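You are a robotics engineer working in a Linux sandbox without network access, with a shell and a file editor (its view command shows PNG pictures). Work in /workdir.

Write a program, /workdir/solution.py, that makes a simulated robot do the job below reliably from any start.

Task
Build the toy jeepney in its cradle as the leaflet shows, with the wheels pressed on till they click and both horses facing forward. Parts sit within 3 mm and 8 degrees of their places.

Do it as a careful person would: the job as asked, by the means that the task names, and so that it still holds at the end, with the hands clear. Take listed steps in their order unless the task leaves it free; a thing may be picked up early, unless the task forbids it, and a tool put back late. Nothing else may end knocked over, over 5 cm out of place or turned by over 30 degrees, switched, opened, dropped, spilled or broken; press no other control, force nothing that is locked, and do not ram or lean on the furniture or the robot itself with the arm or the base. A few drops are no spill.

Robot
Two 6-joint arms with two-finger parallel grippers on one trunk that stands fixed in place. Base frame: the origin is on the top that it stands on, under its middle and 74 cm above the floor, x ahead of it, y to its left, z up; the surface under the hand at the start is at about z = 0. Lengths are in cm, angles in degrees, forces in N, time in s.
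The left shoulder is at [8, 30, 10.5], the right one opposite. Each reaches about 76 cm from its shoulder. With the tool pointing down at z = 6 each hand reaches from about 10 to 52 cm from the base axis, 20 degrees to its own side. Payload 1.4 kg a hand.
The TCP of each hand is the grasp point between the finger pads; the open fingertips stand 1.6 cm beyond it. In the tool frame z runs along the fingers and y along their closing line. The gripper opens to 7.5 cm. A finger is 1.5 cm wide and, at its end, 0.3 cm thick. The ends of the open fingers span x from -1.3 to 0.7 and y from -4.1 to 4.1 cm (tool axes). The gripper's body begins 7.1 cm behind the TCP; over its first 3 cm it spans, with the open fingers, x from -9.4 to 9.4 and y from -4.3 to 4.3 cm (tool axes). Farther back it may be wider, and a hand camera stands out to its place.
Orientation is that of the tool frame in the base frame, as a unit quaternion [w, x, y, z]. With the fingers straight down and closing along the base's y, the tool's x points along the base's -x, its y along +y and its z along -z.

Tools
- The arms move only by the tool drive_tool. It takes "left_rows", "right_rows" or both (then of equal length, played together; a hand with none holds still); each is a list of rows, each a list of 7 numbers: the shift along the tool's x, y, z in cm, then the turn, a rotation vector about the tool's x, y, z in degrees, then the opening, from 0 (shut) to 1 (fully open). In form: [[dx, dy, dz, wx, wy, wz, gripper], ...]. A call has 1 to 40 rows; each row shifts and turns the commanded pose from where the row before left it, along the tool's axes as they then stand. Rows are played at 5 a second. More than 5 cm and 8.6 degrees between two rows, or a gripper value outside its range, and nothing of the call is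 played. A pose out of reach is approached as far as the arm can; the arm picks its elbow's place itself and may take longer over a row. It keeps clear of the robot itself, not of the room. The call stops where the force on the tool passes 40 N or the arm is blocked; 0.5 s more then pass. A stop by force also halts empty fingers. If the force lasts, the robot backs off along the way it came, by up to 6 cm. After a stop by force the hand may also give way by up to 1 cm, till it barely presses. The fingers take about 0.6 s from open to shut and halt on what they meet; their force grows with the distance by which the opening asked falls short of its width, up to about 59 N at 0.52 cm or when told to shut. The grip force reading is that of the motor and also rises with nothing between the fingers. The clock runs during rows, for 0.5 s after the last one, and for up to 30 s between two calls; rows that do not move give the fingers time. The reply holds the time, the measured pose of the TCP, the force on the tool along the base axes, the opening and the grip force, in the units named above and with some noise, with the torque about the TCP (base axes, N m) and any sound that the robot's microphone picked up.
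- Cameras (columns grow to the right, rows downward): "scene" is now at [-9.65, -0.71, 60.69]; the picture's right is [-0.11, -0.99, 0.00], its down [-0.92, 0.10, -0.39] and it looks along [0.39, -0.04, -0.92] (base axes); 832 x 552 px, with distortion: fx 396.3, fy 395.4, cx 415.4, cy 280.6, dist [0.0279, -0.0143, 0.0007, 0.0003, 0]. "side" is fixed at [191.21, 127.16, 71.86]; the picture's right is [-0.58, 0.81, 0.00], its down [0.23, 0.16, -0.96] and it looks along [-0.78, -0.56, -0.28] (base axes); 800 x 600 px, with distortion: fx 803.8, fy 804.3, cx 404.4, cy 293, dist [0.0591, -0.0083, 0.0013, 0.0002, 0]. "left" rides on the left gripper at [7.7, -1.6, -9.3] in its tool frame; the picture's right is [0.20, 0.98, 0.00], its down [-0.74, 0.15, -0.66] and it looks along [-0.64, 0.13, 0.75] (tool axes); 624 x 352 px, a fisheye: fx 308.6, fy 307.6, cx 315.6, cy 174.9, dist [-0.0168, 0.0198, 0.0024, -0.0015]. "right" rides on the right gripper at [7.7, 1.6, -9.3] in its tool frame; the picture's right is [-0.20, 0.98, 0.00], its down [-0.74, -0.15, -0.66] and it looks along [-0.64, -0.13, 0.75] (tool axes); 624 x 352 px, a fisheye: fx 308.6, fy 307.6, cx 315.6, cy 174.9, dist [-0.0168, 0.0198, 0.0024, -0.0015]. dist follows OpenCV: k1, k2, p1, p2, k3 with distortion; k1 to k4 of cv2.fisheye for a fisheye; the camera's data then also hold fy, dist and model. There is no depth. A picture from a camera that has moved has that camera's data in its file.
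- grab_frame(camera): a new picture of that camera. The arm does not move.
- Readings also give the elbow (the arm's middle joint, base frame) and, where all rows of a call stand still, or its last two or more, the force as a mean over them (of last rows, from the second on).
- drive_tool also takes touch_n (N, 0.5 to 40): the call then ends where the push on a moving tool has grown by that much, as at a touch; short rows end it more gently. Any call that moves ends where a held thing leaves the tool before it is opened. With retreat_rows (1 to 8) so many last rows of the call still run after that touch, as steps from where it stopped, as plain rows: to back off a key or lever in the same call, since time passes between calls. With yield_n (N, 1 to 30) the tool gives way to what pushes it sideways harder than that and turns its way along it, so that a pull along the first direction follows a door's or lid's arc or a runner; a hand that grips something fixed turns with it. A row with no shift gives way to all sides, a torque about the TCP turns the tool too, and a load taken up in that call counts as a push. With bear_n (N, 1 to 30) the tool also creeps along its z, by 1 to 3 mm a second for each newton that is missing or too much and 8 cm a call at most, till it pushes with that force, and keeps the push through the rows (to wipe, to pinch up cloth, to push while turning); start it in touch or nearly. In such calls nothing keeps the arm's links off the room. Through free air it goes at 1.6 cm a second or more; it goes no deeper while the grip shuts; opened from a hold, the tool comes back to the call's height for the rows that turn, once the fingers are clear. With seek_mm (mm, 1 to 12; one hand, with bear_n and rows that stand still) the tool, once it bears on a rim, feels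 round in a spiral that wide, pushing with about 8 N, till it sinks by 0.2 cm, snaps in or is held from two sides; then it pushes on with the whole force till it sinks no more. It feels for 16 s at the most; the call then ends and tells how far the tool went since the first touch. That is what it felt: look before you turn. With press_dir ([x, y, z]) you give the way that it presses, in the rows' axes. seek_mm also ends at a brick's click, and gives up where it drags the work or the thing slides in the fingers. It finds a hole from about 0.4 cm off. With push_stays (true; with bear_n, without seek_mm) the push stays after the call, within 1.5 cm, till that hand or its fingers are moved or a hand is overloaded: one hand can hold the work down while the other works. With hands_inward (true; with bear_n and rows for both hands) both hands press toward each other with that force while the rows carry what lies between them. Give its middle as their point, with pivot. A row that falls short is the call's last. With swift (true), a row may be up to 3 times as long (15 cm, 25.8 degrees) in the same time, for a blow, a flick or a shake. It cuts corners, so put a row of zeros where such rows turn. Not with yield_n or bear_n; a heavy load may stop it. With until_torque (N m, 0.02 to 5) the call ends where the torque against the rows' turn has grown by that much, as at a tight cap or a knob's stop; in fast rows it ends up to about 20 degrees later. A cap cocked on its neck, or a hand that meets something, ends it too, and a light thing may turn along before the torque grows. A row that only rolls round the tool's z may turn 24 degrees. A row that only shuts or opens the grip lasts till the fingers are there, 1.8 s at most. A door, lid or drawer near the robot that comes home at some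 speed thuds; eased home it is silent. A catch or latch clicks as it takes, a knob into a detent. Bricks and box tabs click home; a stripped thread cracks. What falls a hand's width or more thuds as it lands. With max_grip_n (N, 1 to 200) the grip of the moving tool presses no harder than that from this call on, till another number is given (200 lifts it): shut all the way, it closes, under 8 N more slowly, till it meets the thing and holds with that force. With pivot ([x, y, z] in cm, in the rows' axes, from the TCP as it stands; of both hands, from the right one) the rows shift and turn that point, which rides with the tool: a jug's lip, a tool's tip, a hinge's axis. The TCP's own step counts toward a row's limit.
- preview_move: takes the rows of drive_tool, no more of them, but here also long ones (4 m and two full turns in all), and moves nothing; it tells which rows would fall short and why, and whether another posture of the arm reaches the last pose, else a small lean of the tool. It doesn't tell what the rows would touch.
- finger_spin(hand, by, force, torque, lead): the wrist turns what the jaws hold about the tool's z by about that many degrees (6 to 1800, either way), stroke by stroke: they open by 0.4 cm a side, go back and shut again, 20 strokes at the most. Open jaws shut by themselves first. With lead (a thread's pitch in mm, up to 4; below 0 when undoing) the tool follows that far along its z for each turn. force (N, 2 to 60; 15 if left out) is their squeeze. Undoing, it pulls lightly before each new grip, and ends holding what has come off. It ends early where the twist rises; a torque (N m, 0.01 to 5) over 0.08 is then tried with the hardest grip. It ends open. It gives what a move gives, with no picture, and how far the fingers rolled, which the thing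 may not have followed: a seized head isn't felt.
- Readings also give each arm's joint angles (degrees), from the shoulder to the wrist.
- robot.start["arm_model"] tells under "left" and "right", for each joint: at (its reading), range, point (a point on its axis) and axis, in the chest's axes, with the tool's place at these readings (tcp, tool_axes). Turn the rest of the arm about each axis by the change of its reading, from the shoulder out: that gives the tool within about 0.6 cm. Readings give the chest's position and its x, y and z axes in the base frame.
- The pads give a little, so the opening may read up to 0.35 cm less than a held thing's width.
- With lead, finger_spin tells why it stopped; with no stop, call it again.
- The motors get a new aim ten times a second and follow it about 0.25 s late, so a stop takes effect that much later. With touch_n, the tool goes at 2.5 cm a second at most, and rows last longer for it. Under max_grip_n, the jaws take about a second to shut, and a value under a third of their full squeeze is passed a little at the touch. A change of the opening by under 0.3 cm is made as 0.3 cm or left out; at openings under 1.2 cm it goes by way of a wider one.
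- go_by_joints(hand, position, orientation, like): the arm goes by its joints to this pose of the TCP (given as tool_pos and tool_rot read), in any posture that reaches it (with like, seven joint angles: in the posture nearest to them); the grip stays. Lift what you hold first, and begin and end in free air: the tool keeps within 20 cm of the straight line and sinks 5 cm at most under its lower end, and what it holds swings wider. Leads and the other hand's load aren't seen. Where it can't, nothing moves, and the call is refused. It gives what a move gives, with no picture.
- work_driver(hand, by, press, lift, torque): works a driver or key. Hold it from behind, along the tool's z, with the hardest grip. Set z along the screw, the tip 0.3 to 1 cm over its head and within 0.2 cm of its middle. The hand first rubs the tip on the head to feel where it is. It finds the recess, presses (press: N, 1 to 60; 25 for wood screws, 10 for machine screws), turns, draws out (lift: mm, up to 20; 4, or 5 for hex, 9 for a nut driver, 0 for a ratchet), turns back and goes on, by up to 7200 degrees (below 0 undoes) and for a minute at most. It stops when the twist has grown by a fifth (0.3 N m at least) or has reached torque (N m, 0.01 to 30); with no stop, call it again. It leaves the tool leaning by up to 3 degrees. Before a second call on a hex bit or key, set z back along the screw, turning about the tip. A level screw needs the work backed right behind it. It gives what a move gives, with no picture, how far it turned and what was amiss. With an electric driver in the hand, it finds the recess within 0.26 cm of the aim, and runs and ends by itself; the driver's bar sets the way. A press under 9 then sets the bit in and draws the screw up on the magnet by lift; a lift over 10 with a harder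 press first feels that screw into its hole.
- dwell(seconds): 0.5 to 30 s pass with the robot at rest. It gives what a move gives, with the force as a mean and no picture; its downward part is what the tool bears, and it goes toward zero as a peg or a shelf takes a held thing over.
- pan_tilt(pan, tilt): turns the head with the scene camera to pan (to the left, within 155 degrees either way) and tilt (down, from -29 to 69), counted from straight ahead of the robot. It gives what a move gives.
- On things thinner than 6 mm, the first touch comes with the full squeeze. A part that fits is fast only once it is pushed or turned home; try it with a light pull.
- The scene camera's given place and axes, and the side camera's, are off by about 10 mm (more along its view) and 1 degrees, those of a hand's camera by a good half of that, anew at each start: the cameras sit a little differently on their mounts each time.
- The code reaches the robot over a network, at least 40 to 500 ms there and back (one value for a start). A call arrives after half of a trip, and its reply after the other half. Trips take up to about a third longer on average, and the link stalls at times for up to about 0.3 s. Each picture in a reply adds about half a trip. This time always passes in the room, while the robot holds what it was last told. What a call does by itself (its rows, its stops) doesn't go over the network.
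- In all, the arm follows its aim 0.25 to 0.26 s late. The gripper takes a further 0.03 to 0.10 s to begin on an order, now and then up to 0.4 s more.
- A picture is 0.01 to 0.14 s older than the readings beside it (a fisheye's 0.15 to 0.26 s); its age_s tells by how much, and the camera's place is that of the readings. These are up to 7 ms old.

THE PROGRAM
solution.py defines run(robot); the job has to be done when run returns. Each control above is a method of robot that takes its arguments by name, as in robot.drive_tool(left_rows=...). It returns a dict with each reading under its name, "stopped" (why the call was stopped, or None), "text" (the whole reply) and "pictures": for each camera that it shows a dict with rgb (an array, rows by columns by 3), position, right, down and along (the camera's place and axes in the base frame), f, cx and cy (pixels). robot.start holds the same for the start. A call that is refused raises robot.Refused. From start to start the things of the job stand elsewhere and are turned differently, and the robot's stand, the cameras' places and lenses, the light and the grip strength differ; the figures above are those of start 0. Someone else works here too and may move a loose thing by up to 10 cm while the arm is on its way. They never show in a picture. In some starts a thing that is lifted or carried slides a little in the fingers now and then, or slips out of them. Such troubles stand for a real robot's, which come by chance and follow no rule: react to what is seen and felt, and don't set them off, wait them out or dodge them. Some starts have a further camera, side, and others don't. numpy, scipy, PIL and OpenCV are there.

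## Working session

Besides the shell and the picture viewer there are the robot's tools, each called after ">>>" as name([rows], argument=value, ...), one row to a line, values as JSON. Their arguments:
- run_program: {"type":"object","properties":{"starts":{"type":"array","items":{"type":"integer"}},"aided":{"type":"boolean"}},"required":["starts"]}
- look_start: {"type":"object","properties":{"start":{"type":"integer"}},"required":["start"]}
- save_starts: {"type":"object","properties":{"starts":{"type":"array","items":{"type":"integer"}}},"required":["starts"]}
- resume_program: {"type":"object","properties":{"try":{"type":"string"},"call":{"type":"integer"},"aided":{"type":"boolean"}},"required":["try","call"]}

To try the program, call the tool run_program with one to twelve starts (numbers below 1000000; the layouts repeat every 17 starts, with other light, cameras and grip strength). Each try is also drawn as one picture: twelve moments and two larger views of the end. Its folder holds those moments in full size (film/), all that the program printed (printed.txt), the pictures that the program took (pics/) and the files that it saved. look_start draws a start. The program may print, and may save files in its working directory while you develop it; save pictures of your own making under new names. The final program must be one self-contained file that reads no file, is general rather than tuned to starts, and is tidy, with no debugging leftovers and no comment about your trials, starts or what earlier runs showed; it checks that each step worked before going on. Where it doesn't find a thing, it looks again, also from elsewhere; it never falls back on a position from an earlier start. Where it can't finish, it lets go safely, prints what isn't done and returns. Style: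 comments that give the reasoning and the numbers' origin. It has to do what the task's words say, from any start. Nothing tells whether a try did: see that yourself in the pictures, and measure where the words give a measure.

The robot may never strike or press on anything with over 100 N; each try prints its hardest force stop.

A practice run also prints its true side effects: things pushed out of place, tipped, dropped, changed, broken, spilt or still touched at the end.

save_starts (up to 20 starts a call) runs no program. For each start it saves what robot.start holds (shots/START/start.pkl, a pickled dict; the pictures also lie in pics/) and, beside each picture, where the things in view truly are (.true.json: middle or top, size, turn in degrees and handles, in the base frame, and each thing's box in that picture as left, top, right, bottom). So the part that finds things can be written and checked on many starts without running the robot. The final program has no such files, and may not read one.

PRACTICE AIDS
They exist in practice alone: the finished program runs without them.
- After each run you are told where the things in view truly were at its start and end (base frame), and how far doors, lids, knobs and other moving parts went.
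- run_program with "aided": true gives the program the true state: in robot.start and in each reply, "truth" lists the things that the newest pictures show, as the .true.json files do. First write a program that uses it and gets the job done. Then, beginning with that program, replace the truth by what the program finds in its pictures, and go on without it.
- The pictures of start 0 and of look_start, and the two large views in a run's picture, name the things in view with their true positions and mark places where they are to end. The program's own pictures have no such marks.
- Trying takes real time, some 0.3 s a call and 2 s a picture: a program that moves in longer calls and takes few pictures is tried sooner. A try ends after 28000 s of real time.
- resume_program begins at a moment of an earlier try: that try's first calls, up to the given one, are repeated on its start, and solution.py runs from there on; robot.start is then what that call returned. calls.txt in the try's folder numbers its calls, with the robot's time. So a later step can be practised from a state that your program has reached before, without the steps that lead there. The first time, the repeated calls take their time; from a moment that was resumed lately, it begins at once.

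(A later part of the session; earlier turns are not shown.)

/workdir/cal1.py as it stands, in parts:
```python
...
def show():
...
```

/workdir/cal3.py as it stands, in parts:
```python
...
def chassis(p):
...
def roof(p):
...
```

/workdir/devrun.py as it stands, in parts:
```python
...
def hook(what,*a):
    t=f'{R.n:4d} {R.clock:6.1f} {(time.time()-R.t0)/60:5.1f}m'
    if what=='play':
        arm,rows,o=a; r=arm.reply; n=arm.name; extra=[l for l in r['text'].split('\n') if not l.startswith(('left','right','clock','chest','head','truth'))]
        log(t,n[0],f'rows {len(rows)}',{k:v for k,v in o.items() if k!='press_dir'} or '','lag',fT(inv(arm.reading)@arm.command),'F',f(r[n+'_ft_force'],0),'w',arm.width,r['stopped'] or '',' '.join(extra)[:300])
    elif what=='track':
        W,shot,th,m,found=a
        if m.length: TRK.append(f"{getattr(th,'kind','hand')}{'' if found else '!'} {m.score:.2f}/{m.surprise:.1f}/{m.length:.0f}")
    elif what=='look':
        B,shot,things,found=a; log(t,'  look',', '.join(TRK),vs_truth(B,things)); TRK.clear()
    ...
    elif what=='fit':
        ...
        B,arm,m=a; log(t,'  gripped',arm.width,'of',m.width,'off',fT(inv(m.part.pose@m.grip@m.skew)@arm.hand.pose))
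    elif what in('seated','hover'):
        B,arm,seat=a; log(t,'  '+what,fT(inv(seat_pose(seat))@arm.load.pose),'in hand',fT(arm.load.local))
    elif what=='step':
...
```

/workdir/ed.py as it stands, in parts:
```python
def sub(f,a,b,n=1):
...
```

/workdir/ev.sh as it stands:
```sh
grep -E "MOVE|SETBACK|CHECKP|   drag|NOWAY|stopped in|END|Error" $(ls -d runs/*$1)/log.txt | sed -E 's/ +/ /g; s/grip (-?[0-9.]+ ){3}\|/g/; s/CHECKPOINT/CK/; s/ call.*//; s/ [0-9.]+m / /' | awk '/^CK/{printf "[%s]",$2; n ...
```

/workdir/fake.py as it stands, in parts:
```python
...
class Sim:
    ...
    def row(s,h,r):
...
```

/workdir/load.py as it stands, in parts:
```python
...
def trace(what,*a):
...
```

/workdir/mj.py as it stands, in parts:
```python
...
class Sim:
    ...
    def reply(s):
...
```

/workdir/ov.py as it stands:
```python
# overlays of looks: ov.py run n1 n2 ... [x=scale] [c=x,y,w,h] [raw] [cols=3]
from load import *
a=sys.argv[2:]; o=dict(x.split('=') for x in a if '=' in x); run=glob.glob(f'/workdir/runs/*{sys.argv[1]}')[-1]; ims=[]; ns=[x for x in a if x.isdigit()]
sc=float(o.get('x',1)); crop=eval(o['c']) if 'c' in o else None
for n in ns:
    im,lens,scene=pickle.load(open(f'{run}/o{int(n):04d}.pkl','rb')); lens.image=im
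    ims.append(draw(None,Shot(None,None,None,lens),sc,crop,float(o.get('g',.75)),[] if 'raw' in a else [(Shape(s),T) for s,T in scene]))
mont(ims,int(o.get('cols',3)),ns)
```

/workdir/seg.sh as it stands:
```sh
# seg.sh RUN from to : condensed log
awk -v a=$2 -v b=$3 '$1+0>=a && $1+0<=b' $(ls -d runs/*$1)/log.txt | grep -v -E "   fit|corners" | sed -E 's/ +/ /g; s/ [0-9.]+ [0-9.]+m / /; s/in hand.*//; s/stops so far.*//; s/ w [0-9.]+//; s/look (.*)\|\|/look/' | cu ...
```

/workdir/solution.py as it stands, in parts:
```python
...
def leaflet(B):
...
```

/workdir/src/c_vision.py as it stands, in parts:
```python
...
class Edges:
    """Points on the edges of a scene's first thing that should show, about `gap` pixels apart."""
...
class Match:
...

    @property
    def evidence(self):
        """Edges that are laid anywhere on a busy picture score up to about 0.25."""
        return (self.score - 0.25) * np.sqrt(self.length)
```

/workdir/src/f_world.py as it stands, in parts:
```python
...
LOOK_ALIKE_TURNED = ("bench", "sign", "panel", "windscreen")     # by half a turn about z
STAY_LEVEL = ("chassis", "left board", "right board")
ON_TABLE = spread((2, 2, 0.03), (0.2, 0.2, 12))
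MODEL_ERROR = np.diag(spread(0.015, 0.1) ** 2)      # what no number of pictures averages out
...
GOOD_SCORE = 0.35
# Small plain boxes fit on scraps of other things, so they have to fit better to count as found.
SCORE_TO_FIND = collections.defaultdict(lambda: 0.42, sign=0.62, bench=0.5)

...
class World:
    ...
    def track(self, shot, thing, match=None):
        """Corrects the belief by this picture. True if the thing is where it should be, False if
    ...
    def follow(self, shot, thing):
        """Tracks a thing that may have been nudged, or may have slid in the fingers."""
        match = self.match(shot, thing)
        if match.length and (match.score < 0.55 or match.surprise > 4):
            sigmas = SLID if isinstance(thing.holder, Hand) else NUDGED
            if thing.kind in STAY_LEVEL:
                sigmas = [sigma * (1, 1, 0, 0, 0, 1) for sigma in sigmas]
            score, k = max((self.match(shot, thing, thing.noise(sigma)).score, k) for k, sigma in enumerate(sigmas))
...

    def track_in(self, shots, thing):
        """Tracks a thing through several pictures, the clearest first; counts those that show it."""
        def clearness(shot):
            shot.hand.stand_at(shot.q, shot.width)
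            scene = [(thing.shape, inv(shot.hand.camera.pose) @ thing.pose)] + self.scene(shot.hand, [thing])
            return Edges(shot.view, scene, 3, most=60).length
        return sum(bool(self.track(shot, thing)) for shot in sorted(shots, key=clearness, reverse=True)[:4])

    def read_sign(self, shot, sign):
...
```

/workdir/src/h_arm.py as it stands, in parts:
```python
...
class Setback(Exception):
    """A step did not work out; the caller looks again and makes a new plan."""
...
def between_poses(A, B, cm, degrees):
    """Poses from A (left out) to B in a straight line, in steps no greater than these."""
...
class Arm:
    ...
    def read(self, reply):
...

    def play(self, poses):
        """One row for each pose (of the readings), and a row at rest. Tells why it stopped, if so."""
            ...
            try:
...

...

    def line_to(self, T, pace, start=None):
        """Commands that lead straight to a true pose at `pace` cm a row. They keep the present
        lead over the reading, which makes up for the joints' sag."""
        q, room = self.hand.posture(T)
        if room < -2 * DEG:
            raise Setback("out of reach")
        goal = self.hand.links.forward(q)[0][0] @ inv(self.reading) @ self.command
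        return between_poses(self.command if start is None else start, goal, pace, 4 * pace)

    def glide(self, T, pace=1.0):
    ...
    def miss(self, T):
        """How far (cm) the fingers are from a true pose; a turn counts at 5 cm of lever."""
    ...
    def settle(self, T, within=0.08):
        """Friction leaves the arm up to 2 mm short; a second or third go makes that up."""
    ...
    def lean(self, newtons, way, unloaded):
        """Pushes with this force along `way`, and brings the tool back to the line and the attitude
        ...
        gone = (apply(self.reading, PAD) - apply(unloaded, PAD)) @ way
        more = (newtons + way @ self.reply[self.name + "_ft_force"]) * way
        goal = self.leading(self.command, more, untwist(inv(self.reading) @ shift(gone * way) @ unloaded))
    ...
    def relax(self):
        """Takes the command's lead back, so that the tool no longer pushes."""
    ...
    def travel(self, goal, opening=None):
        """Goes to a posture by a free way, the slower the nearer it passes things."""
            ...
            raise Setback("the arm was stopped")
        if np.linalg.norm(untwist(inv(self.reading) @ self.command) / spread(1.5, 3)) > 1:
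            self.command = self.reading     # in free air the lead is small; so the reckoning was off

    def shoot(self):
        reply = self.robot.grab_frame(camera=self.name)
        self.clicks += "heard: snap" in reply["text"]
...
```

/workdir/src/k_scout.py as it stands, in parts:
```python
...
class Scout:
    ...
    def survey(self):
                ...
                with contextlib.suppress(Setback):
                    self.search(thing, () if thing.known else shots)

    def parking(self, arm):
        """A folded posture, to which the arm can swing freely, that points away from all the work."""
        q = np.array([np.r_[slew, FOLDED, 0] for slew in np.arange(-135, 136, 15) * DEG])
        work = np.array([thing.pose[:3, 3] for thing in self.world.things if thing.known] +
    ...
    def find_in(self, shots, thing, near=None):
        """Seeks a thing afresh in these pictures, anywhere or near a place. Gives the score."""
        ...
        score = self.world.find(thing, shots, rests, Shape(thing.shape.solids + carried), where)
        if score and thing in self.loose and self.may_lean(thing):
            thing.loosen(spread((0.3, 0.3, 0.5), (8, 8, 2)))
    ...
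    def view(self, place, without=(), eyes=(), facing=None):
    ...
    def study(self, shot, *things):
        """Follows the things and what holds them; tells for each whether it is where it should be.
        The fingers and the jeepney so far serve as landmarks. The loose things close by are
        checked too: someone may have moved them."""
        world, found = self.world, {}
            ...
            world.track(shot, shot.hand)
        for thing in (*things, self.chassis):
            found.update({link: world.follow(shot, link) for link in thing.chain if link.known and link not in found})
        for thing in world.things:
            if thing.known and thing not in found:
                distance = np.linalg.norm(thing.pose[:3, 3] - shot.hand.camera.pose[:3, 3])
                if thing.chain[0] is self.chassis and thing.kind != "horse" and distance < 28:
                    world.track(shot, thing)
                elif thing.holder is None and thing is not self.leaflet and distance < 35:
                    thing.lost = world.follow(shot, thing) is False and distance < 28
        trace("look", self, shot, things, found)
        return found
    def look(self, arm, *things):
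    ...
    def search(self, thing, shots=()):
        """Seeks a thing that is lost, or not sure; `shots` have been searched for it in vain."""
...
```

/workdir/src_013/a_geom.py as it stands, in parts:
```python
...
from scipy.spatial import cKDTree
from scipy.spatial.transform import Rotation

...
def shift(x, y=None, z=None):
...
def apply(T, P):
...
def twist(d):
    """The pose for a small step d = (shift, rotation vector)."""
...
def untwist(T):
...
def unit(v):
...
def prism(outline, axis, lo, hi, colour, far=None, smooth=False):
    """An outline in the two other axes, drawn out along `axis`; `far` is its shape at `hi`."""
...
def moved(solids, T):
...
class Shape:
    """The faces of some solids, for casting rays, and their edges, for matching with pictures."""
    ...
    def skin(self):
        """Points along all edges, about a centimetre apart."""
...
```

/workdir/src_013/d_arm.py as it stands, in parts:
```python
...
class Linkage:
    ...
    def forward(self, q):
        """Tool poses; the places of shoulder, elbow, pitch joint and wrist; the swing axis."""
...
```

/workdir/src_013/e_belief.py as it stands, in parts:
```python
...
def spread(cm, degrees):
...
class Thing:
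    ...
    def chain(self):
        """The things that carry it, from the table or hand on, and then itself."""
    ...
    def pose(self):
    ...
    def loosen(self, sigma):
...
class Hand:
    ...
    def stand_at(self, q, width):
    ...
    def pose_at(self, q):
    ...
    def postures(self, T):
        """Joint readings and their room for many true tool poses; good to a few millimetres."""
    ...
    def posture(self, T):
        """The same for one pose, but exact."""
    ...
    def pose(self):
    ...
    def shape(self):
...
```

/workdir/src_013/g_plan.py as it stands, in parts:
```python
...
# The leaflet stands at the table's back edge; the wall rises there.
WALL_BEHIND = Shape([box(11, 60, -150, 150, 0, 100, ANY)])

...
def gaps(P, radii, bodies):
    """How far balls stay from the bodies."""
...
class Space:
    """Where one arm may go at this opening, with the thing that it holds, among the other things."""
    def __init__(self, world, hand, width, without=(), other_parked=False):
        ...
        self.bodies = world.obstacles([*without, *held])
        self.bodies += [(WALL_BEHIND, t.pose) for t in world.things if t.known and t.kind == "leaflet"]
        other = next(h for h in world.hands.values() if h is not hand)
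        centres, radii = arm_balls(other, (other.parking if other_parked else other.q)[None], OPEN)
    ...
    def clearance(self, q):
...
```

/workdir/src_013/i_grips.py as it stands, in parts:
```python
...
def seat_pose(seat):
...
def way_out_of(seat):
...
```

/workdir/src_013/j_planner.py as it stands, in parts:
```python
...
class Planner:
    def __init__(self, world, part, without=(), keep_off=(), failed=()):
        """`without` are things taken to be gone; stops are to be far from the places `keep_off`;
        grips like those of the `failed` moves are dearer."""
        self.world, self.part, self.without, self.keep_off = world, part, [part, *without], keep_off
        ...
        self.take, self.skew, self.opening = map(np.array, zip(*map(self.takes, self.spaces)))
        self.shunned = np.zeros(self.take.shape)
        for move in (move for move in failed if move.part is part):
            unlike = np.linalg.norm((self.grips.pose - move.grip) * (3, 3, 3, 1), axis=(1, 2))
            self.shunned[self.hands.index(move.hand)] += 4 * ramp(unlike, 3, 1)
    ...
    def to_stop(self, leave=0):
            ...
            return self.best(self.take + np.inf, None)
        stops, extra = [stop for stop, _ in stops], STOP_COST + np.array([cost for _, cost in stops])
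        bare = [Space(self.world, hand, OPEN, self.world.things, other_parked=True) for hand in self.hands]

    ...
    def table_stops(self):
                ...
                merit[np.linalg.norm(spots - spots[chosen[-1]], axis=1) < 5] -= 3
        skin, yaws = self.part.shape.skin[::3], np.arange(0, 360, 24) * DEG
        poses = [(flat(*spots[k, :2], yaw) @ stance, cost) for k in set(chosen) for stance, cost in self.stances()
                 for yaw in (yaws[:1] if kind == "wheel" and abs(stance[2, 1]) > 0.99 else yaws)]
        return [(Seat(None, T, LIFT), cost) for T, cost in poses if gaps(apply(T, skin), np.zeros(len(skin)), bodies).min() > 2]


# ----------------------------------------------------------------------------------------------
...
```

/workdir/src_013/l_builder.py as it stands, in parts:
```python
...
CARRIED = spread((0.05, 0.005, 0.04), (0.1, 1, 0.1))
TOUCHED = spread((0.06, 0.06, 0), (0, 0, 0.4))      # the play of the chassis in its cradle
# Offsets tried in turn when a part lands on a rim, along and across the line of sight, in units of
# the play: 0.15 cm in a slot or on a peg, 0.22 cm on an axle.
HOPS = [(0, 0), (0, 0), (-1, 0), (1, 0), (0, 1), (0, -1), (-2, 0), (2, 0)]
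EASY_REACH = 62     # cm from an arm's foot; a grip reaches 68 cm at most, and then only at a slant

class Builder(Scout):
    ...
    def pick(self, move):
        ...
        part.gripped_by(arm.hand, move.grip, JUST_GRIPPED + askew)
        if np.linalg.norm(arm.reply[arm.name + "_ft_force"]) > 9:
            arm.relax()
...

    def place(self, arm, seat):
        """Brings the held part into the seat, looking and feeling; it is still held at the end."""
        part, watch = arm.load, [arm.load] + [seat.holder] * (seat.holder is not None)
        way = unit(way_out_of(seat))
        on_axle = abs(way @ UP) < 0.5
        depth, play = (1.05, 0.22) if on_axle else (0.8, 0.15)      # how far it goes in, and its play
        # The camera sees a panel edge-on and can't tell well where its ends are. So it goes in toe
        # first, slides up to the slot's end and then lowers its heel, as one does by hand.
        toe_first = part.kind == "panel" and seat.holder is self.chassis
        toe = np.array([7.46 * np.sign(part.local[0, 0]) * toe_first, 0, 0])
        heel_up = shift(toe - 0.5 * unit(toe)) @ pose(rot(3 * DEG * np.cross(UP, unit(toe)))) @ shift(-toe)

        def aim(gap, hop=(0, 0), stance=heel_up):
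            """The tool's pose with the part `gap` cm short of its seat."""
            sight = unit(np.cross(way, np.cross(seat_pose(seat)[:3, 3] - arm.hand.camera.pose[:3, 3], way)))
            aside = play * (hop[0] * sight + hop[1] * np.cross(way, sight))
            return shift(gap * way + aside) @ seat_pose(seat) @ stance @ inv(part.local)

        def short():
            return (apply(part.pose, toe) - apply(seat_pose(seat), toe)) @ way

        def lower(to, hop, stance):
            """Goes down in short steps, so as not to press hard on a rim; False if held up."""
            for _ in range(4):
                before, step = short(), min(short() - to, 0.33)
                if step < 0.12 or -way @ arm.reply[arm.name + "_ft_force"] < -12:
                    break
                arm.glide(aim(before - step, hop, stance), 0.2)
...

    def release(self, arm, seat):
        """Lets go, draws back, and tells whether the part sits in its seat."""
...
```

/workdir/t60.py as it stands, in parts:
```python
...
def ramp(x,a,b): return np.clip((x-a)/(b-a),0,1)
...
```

```bash
cd /workdir; export OMP_NUM_THREADS=1 OPENBLAS_NUM_THREADS=1; cat > src/k_seat.py <<'E'


# ----------------------------------------------------------------------------------------------
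# Bringing a held part into its seat. The play there is 1.5 mm, and friction leaves the arm about
# as far from where it is sent. So the part pecks at the seat, and each miss improves the next aim.
# ----------------------------------------------------------------------------------------------
def likeliest_hole(misses, sight, across, play):
    """The offset to try next, given those at which the part has met the rim; `across` projects onto
    the ways in which it can miss. Pictures err by 1 mm, and by 1.5 mm more along the line of sight."""
    errors = np.random.default_rng(0).standard_t(4, (250, 4))
    spots = (0.1 * errors[:, :3] + 0.15 * errors[:, 3:] * sight) @ across
    spots = np.vstack([sign * spots[np.linalg.norm(spots, axis=1) < 0.5] for sign in SIDES])
    chance = np.prod(1 - 0.9 * ramp(cdist(spots, misses @ across), 1.3 * play, 0.7 * play), axis=1)
    return spots[(ramp(cdist(spots, spots), 1.6 * play, 0.4 * play) @ chance).argmax()]


class Seating:
    def __init__(self, arm, seat):
        self.arm, self.seat, self.part, self.way = arm, seat, arm.load, unit(way_out_of(seat))
        self.on_axle = abs(self.way @ UP) < 0.5
        self.depth, self.play = (1.05, 0.19) if self.on_axle else (0.8, 0.15)
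        self.aside, self.misses, self.lead = np.zeros(3), [], None
        # The camera sees a panel edge-on and can't tell well where its ends are. So it goes in toe
        # first, slides up to the slot's end and then lowers its heel, as one does by hand.
        on_chassis = seat.holder is not None and seat.holder.kind == "chassis"
        self.toe_first = on_chassis and self.part.kind == "panel"
        self.toe = toe = np.array([7.46 * np.sign(self.part.local[0, 0]) * self.toe_first, 0, 0])
        self.heel_up = shift(toe - 0.5 * unit(toe)) @ pose(rot(3 * DEG * np.cross(UP, unit(toe)))) @ shift(-toe)
        # Such a panel can't miss lengthwise, and nor can the roof.
        lengthwise = seat_pose(seat)[:3, 0] * (on_chassis and self.part.kind in ("panel", "roof"))
        self.across = np.eye(3) - np.outer(self.way, self.way) - np.outer(lengthwise, lengthwise)

    def aim(self, gap, stance=None):
        """The tool's pose with the part `gap` cm short of its seat."""
        stance = self.heel_up if stance is None else stance
        return shift(gap * self.way + self.aside) @ seat_pose(self.seat) @ stance @ inv(self.part.local)

    def offset(self, q):
        """From the seat to the part, with the arm in this posture."""
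        return apply(self.arm.hand.pose_at(q) @ self.part.local, self.toe) - apply(seat_pose(self.seat), self.toe)

    @property
    def short(self):
        return self.offset(self.arm.q) @ self.way

    def lower(self, to, stance=None):
        """Goes down in short steps, so as not to press hard on a rim; False if held up."""
        arm = self.arm
        for _ in range(6):
            before, step = self.short, min(self.short - to, 0.33)
            if step < 0.12 or self.way @ arm.force > 12:
                break
            arm.glide(self.aim(before - step, stance), 0.2)
            trace("seated", self, arm, self.seat)
            if before - self.short < step / 3:
                break
        return self.short < to + 0.27

    def lifted(self):
        """Commands that draw the part straight out and bring it over the present aim."""
        out = shift((self.depth + 0.35 - self.short) * self.way) @ self.arm.hand.pose
        return [self.arm.command_for(T, self.lead) for T in (out, self.aim(self.depth + 0.35))]

    def peck(self):
        """One try; True if the part has gone home. Half of the arm's error at the rim is taken to
        come back the next time: the rest is chance."""
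        arm, rise = self.arm, self.lifted() if self.misses else [self.arm.command]
        self.lead = self.lead if self.misses else arm.lead
        arm.play(rise + between_poses(rise[-1], arm.command_for(self.aim(self.depth - 0.45), self.lead), 0.17, 1))
        trace("peck", self, arm, self.seat)
        met, error, way = arm.q, arm.lead - self.lead, self.way @ arm.reading[:3, :3]
        if self.press() if self.on_axle else self.short < self.depth - 0.1 and self.go_home():
            return True
        self.misses.append(met)
        self.lead += 0.5 * (error - np.r_[way * (error[:3] @ way), 0, 0, 0])
        sight = unit(seat_pose(self.seat)[:3, 3] - arm.hand.camera.pose[:3, 3])
        self.aside = likeliest_hole(np.array([self.offset(q) for q in self.misses]), sight, self.across, self.play)
        return False

    def go_home(self):
        """Lowers the part to the bottom; False if it is held up, or has slid off the rim."""
        arm = self.arm
        if self.toe_first:
            if not self.lower(0.2):
                return False
            slide = arm.line_to(shift(seat_pose(self.seat)[:3, :3] @ unit(self.toe) * 0.8) @ arm.hand.pose, 0.25)
            arm.play(slide + arm.line_to(self.aim(0.25, shift(0.3 * unit(self.toe))), 0.2, slide[-1]))
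            trace("seated", self, arm, self.seat)
        if not self.lower(-0.05, np.eye(4)):
            return False
        astray = self.part.pose[:3, 3] - seat_pose(self.seat)[:3, 3] - self.aside
        if np.linalg.norm(astray @ self.across) > 0.5:
            return False
        if not self.toe_first:
            self.centre(self.aim(self.short + 0.1))
            trace("seated", self, arm, self.seat)
        return True

    def centre(self, T):
        """On its way down, friction leads the arm up to 2 mm aside. That is made up before letting go:
        nothing stops the roof lengthwise, and the play of parts that sit on other parts adds up."""
        middle = apply(self.part.local, self.part.shape.centre)
        for _ in range(5):
            if np.linalg.norm((apply(T, middle) - apply(self.arm.hand.pose, middle))[:2]) > 0.07:
                self.arm.glide(T, 0.2)

    def press(self):
        """Pushes a wheel along its axle, harder and harder, until it is heard to click. Grip and cradle
        give 0.3 mm a newton or more; a wheel that stays shorter than that has missed the axle's tip,
        and a harder push would only tilt the chassis."""
        arm, unloaded, clicks = self.arm, self.arm.reading, self.arm.clicks
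        for newtons, within in ((10, 0.25), (16, 0.15), (22, 0), (28, -0.15), (34, 0)):
            stopped = arm.lean(newtons, -self.way, unloaded)
            trace("press", newtons, self.short, untwist(inv(unloaded) @ arm.reading) / spread(1, 1))
            if stopped or arm.clicks > clicks or not -1.2 < self.short < within:
                break
        arm.relax()
        return arm.clicks > clicks
E
cat > e2.py <<'E'
from ed import sub
import re
s=open('src/l_builder.py').read()
a=s.index('    def place(self, arm, seat):'); b=s.index('    def release(self, arm, seat):')
s=s[:a]+'''    def place(self, arm, seat):
        """Brings the held part into the seat, looking and feeling; it is still held at the end."""
        part, seating = arm.load, Seating(arm, seat)
        watch, above = [part] + [seat.holder] * (seat.holder is not None), seating.depth + 0.35
        q, room = arm.hand.postures(np.array([shift(up * UP) @ seating.aim(gap)
                                              for gap, up in ((above + 0.65, 0.8), (1.5, 3), (1.5, 0))]))
        arm.travel(q[np.argmax(np.minimum(Space(self.world, arm.hand, arm.width).clearance(q), 0.4) - (room < 0))])
        part.loosen(CARRIED)
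        self.look(arm, *watch)
        arm.glide(seating.aim(above), 0.6)
        if seat.holder is None:
            seating.lower(-0.8)     # till it meets the table, whose height is known less well than a seat's
            return
        self.look(arm, *watch)
        arm.settle(seating.aim(above - 0.05), 0.11)
        trace("hover", self, arm, seat)
        for count in range(1, PECKS + 1):
            if seating.peck():
                return
            if count % 3 == 0:
                arm.play(seating.lifted())
                part.loosen(CARRIED)
                seat.holder.loosen(TOUCHED)
                self.look(arm, *watch)
        raise Setback(f"the {part.kind} does not go into its place")

'''+s[b:]
a=s.index('# Offsets tried in turn'); b=s.index('EASY_REACH')
s=s[:a]+'PECKS = 15          # a part mostly goes in at the first or second\n'+s[b:]
open('src/l_builder.py','w').write(s)
sub('a','from scipy.spatial.transform','from scipy.spatial.distance import cdist\nfrom scipy.spatial.transform')
sub('h','''    def line_to(self, T, pace, start=None):
        """Commands that lead straight to a true pose at `pace` cm a row. They keep the present
        lead over the reading, which makes up for the joints' sag."""
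        q, room = self.hand.posture(T)
        if room < -2 * DEG:
            raise Setback("out of reach")
        goal = self.hand.links.forward(q)[0][0] @ inv(self.reading) @ self.command
        return between_poses(self.command if start is None else start, goal, pace, 4 * pace)
''','''    def command_for(self, T, lead):
        q, room = self.hand.posture(T)
        if room < -2 * DEG:
            raise Setback("out of reach")
        return self.hand.links.forward(q)[0][0] @ twist(lead)

    def line_to(self, T, pace, start=None):
        """Commands that lead straight to a true pose at `pace` cm a row, keeping the present lead."""
        return between_poses(self.command if start is None else start, self.command_for(T, self.lead), pace, 4 * pace)
''')
sub('h','''    def play(self, poses):''','''    @property
    def force(self):
        return np.array(self.reply[self.name + "_ft_force"])

    @property
    def lead(self):
        """The step from the reading to the command; it makes up for the joints' sag and friction."""
        return untwist(inv(self.reading) @ self.command)

    def in_free_air(self):
        """Here the lead is small. If it seems great, a stop has put the reckoning off."""
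        if np.linalg.norm(self.lead / spread(1.5, 3)) > 1:
            self.command = self.reading

    def play(self, poses):''')
sub('h','''        if np.linalg.norm(untwist(inv(self.reading) @ self.command) / spread(1.5, 3)) > 1:
            self.command = self.reading     # in free air the lead is small; so the reckoning was off

    def shoot(self):
''','''        self.in_free_air()

    def shoot(self):
        self.in_free_air()
''')
sub('h','way @ self.reply[self.name + "_ft_force"]','way @ self.force')
sub('l','np.linalg.norm(arm.reply[arm.name + "_ft_force"])','np.linalg.norm(arm.force)')
# table stops: free from above; failed stops are shunned
sub('j','''        skin, yaws = self.part.shape.skin[::3], np.arange(0, 360, 24) * DEG
''','''        skin, yaws = self.part.shape.skin[::3], np.arange(0, 360, 24) * DEG

        def comes_down_freely(T):
            swept = np.vstack([apply(T, skin) + up * UP for up in (0, 3.5)])
            return gaps(swept, np.zeros(len(swept)), bodies).min() > 2
''')
sub('j','if gaps(apply(T, skin), np.zeros(len(skin)), bodies).min() > 2]','if comes_down_freely(T)]')
sub('j','''        grips like those of the `failed` moves are dearer."""''','''        grips and stops like those of the `failed` moves are dearer."""''')
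sub('j','''        self.shunned = np.zeros(self.take.shape)
        for move in (move for move in failed if move.part is part):
''','''        self.shunned, self.failed = np.zeros(self.take.shape), [move for move in failed if move.part is part]
        for move in self.failed:
''')
sub('j','''        bare = [Space(''','''        for move in self.failed:
            extra += [2 * (np.linalg.norm((seat_pose(stop) - seat_pose(move.seat))[:3, 3]) < 2) for stop in stops]
        bare = [Space(''')
sub('j','STOP_COST + np.array([cost for _, cost in stops])','STOP_COST + np.array([cost for _, cost in stops], float)')
# leaflet
sub('g','''WALL_BEHIND = Shape([box(11, 60, -150, 150, 0, 100, ANY)])''','''# Till the leaflet is found, all the room behind the jeepney is shunned.
WALL_BEHIND = Shape([box(11, 60, -150, 150, 0, 100, ANY)])
BEHIND_JEEPNEY = Shape([prism([(17, 0), (60, 0), (60, 28), (31, 28)], 1, -32, 26, ANY), box(37, 60, -150, 150, 0, 100, ANY)])''')
sub('g','''        self.bodies += [(WALL_BEHIND, t.pose) for t in world.things if t.known and t.kind == "leaflet"]
''','''        self.bodies += [(shape, t.pose) for kind, shape in (("leaflet", WALL_BEHIND), ("chassis", BEHIND_JEEPNEY))
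                        for t in world.things if t.placed and t.kind == kind][:1]
''')
sub('f','sign=0.62, bench=0.5)','sign=0.62, bench=0.5, leaflet=0.55)')
sub('f','# Small plain boxes fit on scraps of other things, so they have to fit better to count as found.','# Plain shapes fit on scraps of other things, so they have to fit better to count as found.')
sub('k_sc' and '/workdir/src/k_scout.py','''        if score and thing in self.loose and''','''        if score and thing is self.leaflet and self.chassis.known and (inv(self.chassis.pose) @ thing.pose)[0, 0] < 0.9:
            thing.local, score = None, 0        # it has to face the jeepney
        if score and thing in self.loose and''')
sub('/workdir/src/k_scout.py','''                    self.search(thing, () if thing.known else shots)
''','''                    self.search(thing, () if thing.known else shots)
        if self.chassis.known and not self.leaflet.known:
            with contextlib.suppress(Setback):
                self.find_in([self.view(apply(self.chassis.pose, (15, 0, 10)))], self.leaflet)
''')
# landmarks first
sub('/workdir/src/k_scout.py','''        for thing in (*things, self.chassis):
            found.update({link: world.follow(shot, link) for link in thing.chain if link.known and link not in found})
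        for thing in world.things:
            if thing.known and thing not in found:
                distance = np.linalg.norm(thing.pose[:3, 3] - shot.hand.camera.pose[:3, 3])
                if thing.chain[0] is self.chassis and thing.kind != "horse" and distance < 28:
                    world.track(shot, thing)
                elif thing.holder is None and thing is not self.leaflet and distance < 35:
                    thing.lost = world.follow(shot, thing) is False and distance < 28
''','''        asked = [link for thing in things for link in thing.chain if link.known]
        distance = {thing: np.linalg.norm(thing.pose[:3, 3] - shot.hand.camera.pose[:3, 3])
                    for thing in world.things if thing.known and thing not in asked}
        marks = [thing for thing in distance if self.chassis in thing.chain[:-1] and thing.kind != "horse" and distance[thing] < 28]
        for thing in sorted(marks + [self.chassis] * self.chassis.known, key=lambda thing: -world.clearness(shot, thing)):
            found[thing] = world.follow(shot, thing) if thing is self.chassis else world.track(shot, thing)
        for thing in asked:
            if thing not in found:
                found[thing] = world.follow(shot, thing)
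        for thing in distance:
            if thing.holder is None and thing not in (self.leaflet, self.chassis) and distance[thing] < 35:
                thing.lost = world.follow(shot, thing) is False and distance[thing] < 28
''')
sub('/workdir/src/k_scout.py','''        The fingers and the jeepney so far serve as landmarks. The loose things close by are
        checked too: someone may have moved them."""''','''        The fingers and the jeepney so far serve as landmarks, the clearest first, as a scrap of an edge
        may be taken for its neighbour. Loose things close by are checked too: they may have been moved."""''')
sub('f','''    def track_in(self, shots, thing):
        """Tracks a thing through several pictures, the clearest first; counts those that show it."""
        def clearness(shot):
            shot.hand.stand_at(shot.q, shot.width)
            scene = [(thing.shape, inv(shot.hand.camera.pose) @ thing.pose)] + self.scene(shot.hand, [thing])
            return Edges(shot.view, scene, 3, most=60).length
        return sum(bool(self.track(shot, thing)) for shot in sorted(shots, key=clearness, reverse=True)[:4])
''','''    def clearness(self, shot, thing):
        """The length (px) of the thing's edges that the picture should show."""
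        shot.hand.stand_at(shot.q, shot.width)
        scene = [(thing.shape, inv(shot.hand.camera.pose) @ thing.pose)] + self.scene(shot.hand, [thing])
        return Edges(shot.view, scene, 3, most=60).length

    def track_in(self, shots, thing):
        """Tracks a thing through the clearest of these pictures."""
        for shot in sorted(shots, key=lambda shot: -self.clearness(shot, thing))[:4]:
            self.track(shot, thing)
''')
sub('f','''        """Tracks a thing that may have been nudged, or may have slid in the fingers."""
        match = self.match(shot, thing)
        if match.length and (match.score < 0.55 or match.surprise > 4):
            sigmas = SLID if isinstance(thing.holder, Hand) else NUDGED
            if thing.kind in STAY_LEVEL:
''','''        """Tracks a thing that may have been nudged, or may have slid in the fingers. It takes a good
        view to make out that the chassis has moved in its cradle."""
        match = self.match(shot, thing)
        if match.length > 250 * (thing.kind == "chassis") and (match.score < 0.55 or match.surprise > 4):
            sigmas = SLID if isinstance(thing.holder, Hand) else NUDGED
            if thing.kind.endswith("board"):        # it stays level
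''')
sub('f','STAY_LEVEL = ("chassis", "left board", "right board")\n','')
E
python e2.py; mv src/k_seat.py src/m_seat.py; mv src/l_builder.py src/n_builder.py; sed -i "s/elif what in('seated','hover'):/elif what in('seated','hover','peck'):/; s/B,arm,seat=a; log(t,'  '+what,fT(inv(seat_pose(seat))@arm.load.pose),/B,arm,seat=a; log(t,'  '+what,fT(inv(seat_pose(seat))@arm.load.pose),*(['aim',f(B.aside@seat_pose(seat)[:3,:3])] if what=='peck' else []),/" devrun.py; sed -n 1,60p fake.py | cut -c1-220
```

```text
# rendering fake robot, for logic bugs only
from devrun import *
import devrun
RGB={TABLE:(182,200,184),BLACK:(30,30,32),CHROME:(170,172,176),WOOD:(200,160,105),RED:(190,40,40),YELLOW:(225,190,50),BLUE:(45,75,170),GREEN:(40,130,70),ANY:(120,120,120),FINGER:(40,40,42),PAPER:(225,215,195),LIGHT:(200,
RGB=np.array([RGB[k] for k in range(13)],float)
BACK={v:k for k,v in NAMES.items()}
class Sim:
    class Refused(Exception): pass
    def __init__(s,k,seed=0,slip=0,move=0):
        s.start=pickle.load(open(f'/workdir/shots/{k}/start.pkl','rb')); s.W=W=true_world(k); s.rng=g=np.random.default_rng(seed+100*k); s.slip,s.move=slip,move
        s.cmd={h:quaternion_pose(s.start,h) for h in W.hands}; s.read=dict(s.cmd); s.t=0; s.events=[]; s.F={h:np.zeros(3) for h in W.hands}; s.snapped=set(); s.heard=''
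        for h,H in W.hands.items():
            H.errors[:18]=g.normal(size=18)*np.sqrt(np.diag(W.belief.cov)[H.slot][:18])*.7; H.q=H.links.inverse(s.cmd[h])[0][0]; H.width=7.5
            H.camera.local=H.camera.local@twist(g.normal(size=6)*spread(.3,.4))
        x,y=np.meshgrid(np.arange(624.),np.arange(352.)); s.px=np.stack([x,y],-1).reshape(-1,2); s.rays={h:H.lens.rays(s.px) for h,H in W.hands.items()}
        by=lambda k:[t for t in W.things if t.kind==k]; C=by('chassis')[0]; s.C=C; s.seats=[]
        for sd in SIDES:
            s.seats+=[('wheel',C,flat(x,sd*5.05,(1-sd)*np.pi/2,3),np.array([0,sd,0])) for x in AXLES_X]+[('bench',C,shift(5.7,sd*1.95,DECK),UP),('panel',C,shift(4.2,sd*3.54,DECK),UP),('horse',by('bonnet')[0],shift(-1.79,
            b=by('left board' if sd>0 else 'right board')[0]; s.seats+=[(k,b,T,UP) for k,T,_ in board_slots(sd)]
        s.seats+=[('windscreen',C,shift(-4.41,0,DECK),UP),('bonnet',C,shift(-8.76,0,DECK),UP),('roof',C,shift(3.3,0,10.41),UP),('sign',by('roof')[0],shift(-7.08,0,1.16),UP)]
    def ev(s,*a): m=' '.join(map(str,a)); s.events.append(f'{s.t:.0f}:'+m); log('   SIM',m)
    def held(s,H): return next((t for t in s.W.things if t.holder is H),None)
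    def near_seat(s,p,P):
        for k,h,L,way in s.seats:
            if k!=p.kind: continue
            S=h.pose@L; w=h.pose[:3,:3]@way; d=(P-S)[:3,3]; gap=d@w; lat=np.linalg.norm(d-gap*w)
            if k=='panel' and lat<1: lat=abs(d@S[:3,1]); gap-=7.4*abs(P[2,0])*(abs(P[2,0])<.2)
            if lat<.8 and -1.5<gap<(1.05 if way[2]==0 else .8): return h,L,w,gap,lat
    def drop(s,p,why):
        P=p.pose; m=apply(P,p.shape.centre); p.holder=None; g=s.rng
        for r in range(200):
            RS=[(0,0,0)]+TUMBLED.get(p.kind,[]); turn=RS[g.integers(len(RS))]; T=flat(*(m[:2]+g.normal(size=2)*(1+r/10)),g.uniform(0,7))@resting(p.kind,turn); sk=apply(T,p.shape.skin)
            if gaps(sk,np.zeros(len(sk)),s.W.bodies([p])).min()>.2: break
        p.local=T; s.ev(why,p.kind,turn)
    def row(s,h,r):
        H=s.W.hands[h]; s.cmd[h]=T=s.cmd[h]@twist(np.r_[r[:3],np.array(r[3:6])*DEG]); p=s.held(H); s.F[h]=np.zeros(3)
        if np.abs(r[:6]).max()>1e-4: s.lag=twist(s.rng.normal(size=6)*spread(.03,.1))
        T=T@s.lag; (q,),(room,)=H.links.inverse(T)
        if room<-.1 and s.t>getattr(s,'lim',-9)+8: s.lim=s.t; s.ev('LIMIT',f'{room:.2f}')
        if p:
            if getattr(p,'touch',None):
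                T0,w,axle,fl=p.touch; push=-(apply(T,PAD)-apply(T0,PAD))@w
                if push>0:
                    s.F[h]=w*push*(4 if axle else 25)
                    if axle and fl==.25 and push*4>14 and p not in s.snapped: s.snapped.add(p); s.heard='heard: snap'; T0=shift(-.25*w)@T0; p.touch=(T0,w,axle,0)
                    T=T0; (q,),_=H.links.inverse(T)
                else: p.touch=None
            ns=None if getattr(p,'touch',None) else s.near_seat(p,H.pose_at(q)@p.local)
            if ns:
                hh,L,w,gap,lat=ns; axle=abs(w[2])<.5; floor=(1.0 if axle else .75) if lat>(.25 if axle else .2) and not getattr(p,'inside',0) else (.25 if axle and p not in s.snapped else 0)
                p.inside=floor<.5
                if gap<floor:
                    push=(floor-gap); T=shift(push*w)@T; s.F[h]=w*push*(4 if axle else 25); (q,),_=H.links.inverse(T); p.touch=(T,w,axle,floor)
            elif not getattr(p,'touch',None): p.inside=0
        elif H.width<.3:
            tips=np.array([(x,y,1.6) for x in(-.68,.54) for y in(-.29,.29)]); X=H.pose_at(q)
            for t in s.W.things:
                if t.kind in FACES and t.holder is None:
                    tp=apply(X,tips); tp=tp[tp[:,2].argmin()]; d=t.shape.cast(apply(inv(t.pose),tp+10*UP),-t.pose[2:3,:3])[0][0]
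                    if getattr(t,'under',None) is not None and tp[2]<t.under[2]: t.local=shift((tp-t.under)*(1,1,0))@t.local; t.under[:2]=tp[:2]
```

```bash
cd /workdir; export OMP_NUM_THREADS=1 OPENBLAS_NUM_THREADS=1; (timeout 560 python fake.py 0 > o1.txt 2>&1 &) ; bash ev.sh 013_start47 | tail -12; grep -E "gain|drag" runs/013_start47/log.txt | cut -c1-120; bash seg.sh 013_start47 165 230 | grep -E "look" | cut -c1-100; ls runs/013_start47/ck*
```

```text
[0] 18 21.6 MOVE wheel left cost 0.6 g -119.3 119.3 -15.7 skew 0 0 0 to chassis
[1] 40 79.6 MOVE wheel left cost 3.2 g -127.3 127.3 0.0 skew 0 0 0 to chassis
[2] 60 111.6 MOVE wheel left cost 0.7 g -127.3 127.3 0.0 skew 0 0 0 to chassis
[3] 81 148.9 MOVE wheel left cost 0.9 g -127.3 127.3 0.0 skew 0 0 0 to chassis
[4] 103 182.7 drag 77.04 49.07 3.08 -4.90 1.01 0.00 -4.57 0.09 3.09 1.97 -0.70 -0.10
 115 212.1 drag 71.66 52.80 3.17 -3.07 2.56 0.00 -1.20 -0.39 3.17 1.23 2.11 -1.10
 126 243.5 SETBACK there is no way to bring the bench to its place
 128 253.7 SETBACK there is no way to bring the bench to its place
 130 263.0 SETBACK there is no way to bring the bench to its place
END real 1219.4607145786285 cpu 88.309697853
 103  182.7  15.1m    gain 3.06
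 103  182.7  15.1m    drag 77.04 49.07 3.08 -4.90 1.01 0.00 -4.57 0.09 3.09 1.97 -0.70 -0.10
 115  212.1  17.0m    gain 1.37
 115  212.1  17.0m    drag 71.66 52.80 3.17 -3.07 2.56 0.00 -1.20 -0.39 3.17 1.23 2.11 -1.10
runs/013_start47/ck_0.pkl
runs/013_start47/ck_1.pkl
runs/013_start47/ck_2.pkl
runs/013_start47/ck_3.pkl
runs/013_start47/ck_4.pkl
```

```bash
cd /workdir; export OMP_NUM_THREADS=1 OPENBLAS_NUM_THREADS=1; bash seg.sh 013_start47 103 131 | grep -E "look" | cut -c1-100; python ov.py 013_start47 $(ls runs/013_start47/o01[0-3]*.pkl | sed -E 's/.*o0//; s/.pkl//' | awk '$1>104 && $1<127' | sed -n '2p;4p;6p;8p') cols=2 && echo ok; cat t40.py | head -40 | cut -c1-200
```

```text
 103 look hand 0.80/0.3/715, chassis 0.68/1.9/985, right board 0.77/1.3/688, sign 0.87/0.6/81, wheel
 105 look true -0.3 43.7 1.1 yaw -3 err 0.35 0.09 -0.13
 107 look true -0.3 43.7 1.1 yaw -3 err 0.37 0.10 -0.13
 109 look true -0.3 43.7 1.1 yaw -3 err 0.37 0.09 -0.13
 115 look hand 0.76/0.4/872, left board 0.82/1.2/477, bonnet 0.72/1.1/752 
 117 look true -3.4 42.7 1.1 yaw -25 err 0.31 0.15 -0.13
 119 look true -3.4 42.7 1.1 yaw -25 err 0.33 0.14 -0.14
 121 look true -3.4 42.7 1.1 yaw -25 err 0.34 0.14 -0.15
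 126 look hand 0.83/0.4/877, left board 0.59/1.5/384, bonnet 0.46/1.4/666 
 128 look bench 0.73/0.7/547, hand 0.82/0.4/882, left board 0.62/1.4/399, bonnet 0.45/1.0/623 
 130 look bench 0.65/0.5/523, hand 0.82/0.4/882, left board 0.64/0.9/396, bonnet 0.47/1.1/626 
ok
# chains of moves for a part lying in a tumbled rest (ideal execution)
from load import *
import copy
def f(v,n=1): return ' '.join(f'{x:.{n}f}' for x in np.ravel(v))
def chain(layout,kind,turn,seed):
    W=true_world(layout); rng=np.random.default_rng(seed)
    for H in W.hands.values(): H.parking=np.r_[(-1 if H.name=='right' else 1)*1.8,FOLDED,0]
    g=lambda k:[t for t in W.things if t.kind==k]; ch=g('chassis')[0]; part=g(kind)[0]; z=spread(.01,.01)
    order=['wheel','bench','windscreen','bonnet','panel','roof','sign','horse']
    seats=dict(wheel=[flat(x,s*5.05,(1-s)*np.pi/2,AXLE_Z) for s in(1,-1) for x in AXLES_X],bench=[shift(5.7,s*1.95,DECK) for s in SIDES],windscreen=[shift(-4.39,0,DECK)],bonnet=[shift(-8.76,0,DECK)],p
    for k in order[:order.index(kind)]:
        for t,T in zip(g(k),seats[k]): t.put(ch,T,z)
    seat=Seat(ch,seats[kind][0],np.array([0,1.5,0]) if kind=='wheel' else LIFT)
    while True:
        T=flat(*(ch.pose[:2,3]+rng.uniform(-25,25,2)),rng.uniform(0,7))@resting(kind,turn); sk=apply(T,part.shape.skin)
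        if gaps(sk,np.zeros(len(sk)),W.bodies([part])).min()>1.5 and W.on_table(T[None,:3,3],0)[0] and 22<np.linalg.norm(T[:3,3]-W.hands['left'].links.foot)<55: break
    part.put(None,T,z); out=[]
    for _ in range(5):
        t0=time.time(); m=Planner(W,part).next_move(seat)
        if not np.isfinite(m.cost): out.append(f'NO WAY ({time.time()-t0:.0f}s)'); break
        tilt=lambda X:np.degrees(np.arccos(-X[2,2]))
        out.append(f'{m.hand.name[0]} c{m.cost:.0f} w{m.width} tilt {tilt(part.pose@m.grip):.0f}->'+('SEAT' if m.seat is seat else ('slot ' if m.seat.holder else '')+'up('+f(seat_pose(m.seat)[2,:3],0)
        if m.seat is seat: break
        part.put(m.seat.holder,m.seat.local,z)
    print(layout,kind,turn,' | '.join(out),flush=True)
if __name__=='__main__':
    for kind in sys.argv[3:]:
        for turn in TUMBLED[kind]: chain(int(sys.argv[1]),kind,turn,int(sys.argv[2]))
```

View /workdir/v/m.jpg

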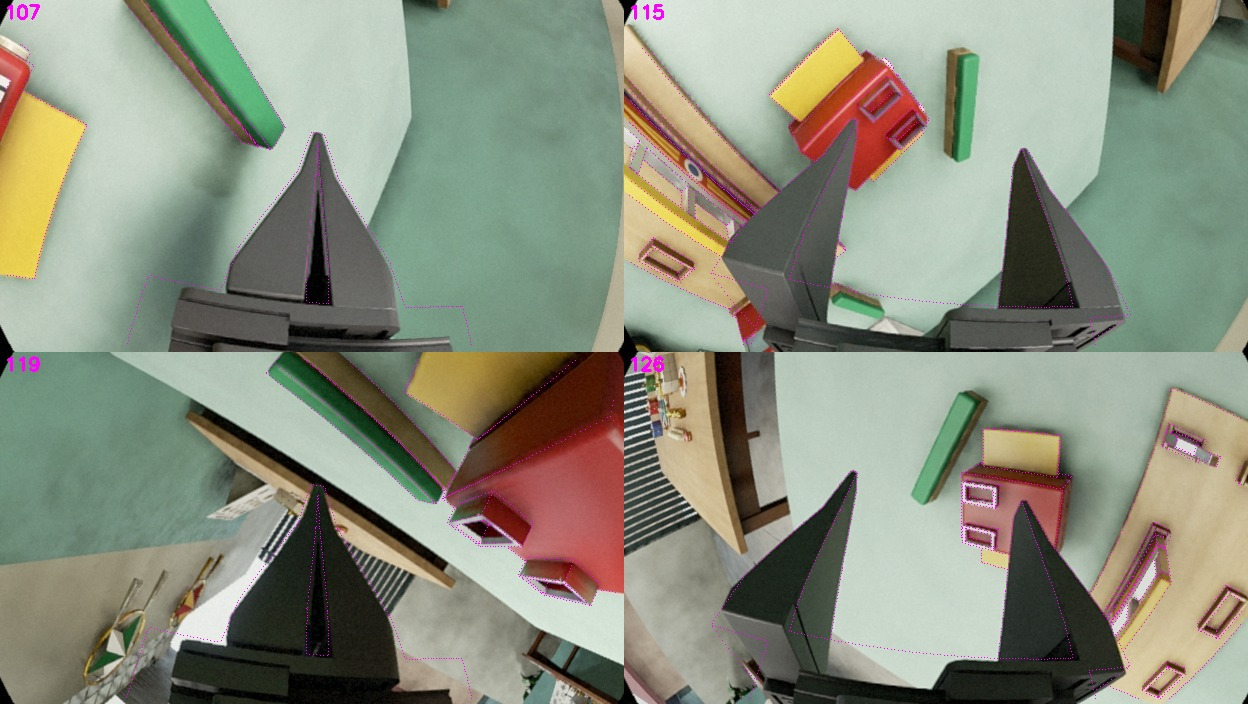

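```bash
cd /workdir; export OMP_NUM_THREADS=1 OPENBLAS_NUM_THREADS=1; grep -h "  gain" runs/013*/log.txt | awk '{printf "%s ",$5}'; echo; for r in runs/01[23]*; do bash ev.sh ${r:5} | grep -E "horse" | grep -v "cost [012]\.. " | sed "s/^/${r:5:3}_${r:14} /" | cut -c1-110; done | head -30; bash seg.sh 013_start42 555 600 | grep -v " rows " | cut -c1-100 | tail -22; cat o1.txt | tail -5 | cut -c1-300
```

```text
5.00 7.97 7.38 6.29 8.15 7.28 3.06 1.37 8.14 5.55 4.09 
012_19 [13] 258 533.3 MOVE horse left cost 3.1 g 0.0 140.0 0.0 skew 0 0 0 to bonnet
012_19  265 552.7 MOVE horse left cost 6.8 g 0.0 140.0 0.0 skew 0 0 0 to bonnet
012_20 [13] 141 297.3 MOVE horse left cost 7.2 g 0.0 150.0 0.0 skew 16 0 0 to bonnet
012_25 [13] 57 96.5 MOVE horse left cost 8.4 g 0.0 140.0 0.0 skew 16 0 0 to bonnet
012_33 [13] 264 437.3 MOVE horse left cost 4.3 g 0.0 140.0 0.0 skew 0 0 0 to bonnet
012_33  273 457.8 MOVE horse left cost 8.4 g 0.0 140.0 0.0 skew 0 0 0 to bonnet
012_33  282 478.1 MOVE horse left cost 9.1 g 0.0 139.5 0.0 skew 0 0 0 to bonnet
012_37  56 124.5 MOVE horse left cost 16.5 g 97.5 97.5 -45.5 skew 0 0 0 to table
012_37  77 180.2 SETBACK the horse does not sit right
012_37  113 306.1 SETBACK the horse was not found
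012_37  146 422.2 SETBACK the horse was not found
012_37  184 567.5 SETBACK the horse was not found
012_37  222 705.5 SETBACK the horse was not found
012_37  257 831.8 SETBACK the horse was not found
013_38 [13] 457 737.2 MOVE horse left cost 7.0 g 0.0 150.0 0.0 skew 14 0 -8 to bonnet
013_39 [13] 528 914.6 MOVE horse left cost 3.4 g 0.0 160.0 0.0 skew 8 0 -3 to bonnet
013_42 [13] 476 958.8 MOVE horse left cost 13.9 g 0.0 130.0 0.0 skew 10 0 -12 to bonnet
013_42  483 984.1 MOVE horse left cost 17.0 g 169.1 0.0 61.6 skew -12 0 -10 to table
013_42  488 999.8 MOVE horse left cost 18.7 g 0.0 120.0 0.0 skew 8 0 -14 to bonnet
013_42  496 1031.2 MOVE horse left cost 22.7 g 0.0 120.0 0.0 skew 8 0 -14 to bonnet
013_42  503 1056.1 MOVE horse left cost 26.6 g 0.0 120.0 0.0 skew 8 0 -14 to bonnet
013_42  510 1080.5 MOVE horse left cost 30.6 g 0.0 120.0 0.0 skew 8 0 -14 to bonnet
013_42  517 1105.0 MOVE horse left cost 34.5 g 0.0 120.0 0.0 skew 8 0 -14 to bonnet
013_42  524 1131.1 MOVE horse left cost 38.6 g 0.0 120.0 0.0 skew 8 0 -14 to bonnet
013_42  531 1157.5 MOVE horse left cost 42.4 g 0.0 130.0 0.0 skew 18 1 -6 to bonnet
013_43 [13] 428 738.0 MOVE horse left cost 5.0 g 0.0 150.0 0.0 skew 7 0 -4 to bonnet
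013_48 [12] 335 605.3 MOVE horse left cost 4.8 g 0.0 160.0 0.0 skew -15 0 5 to bonnet
```

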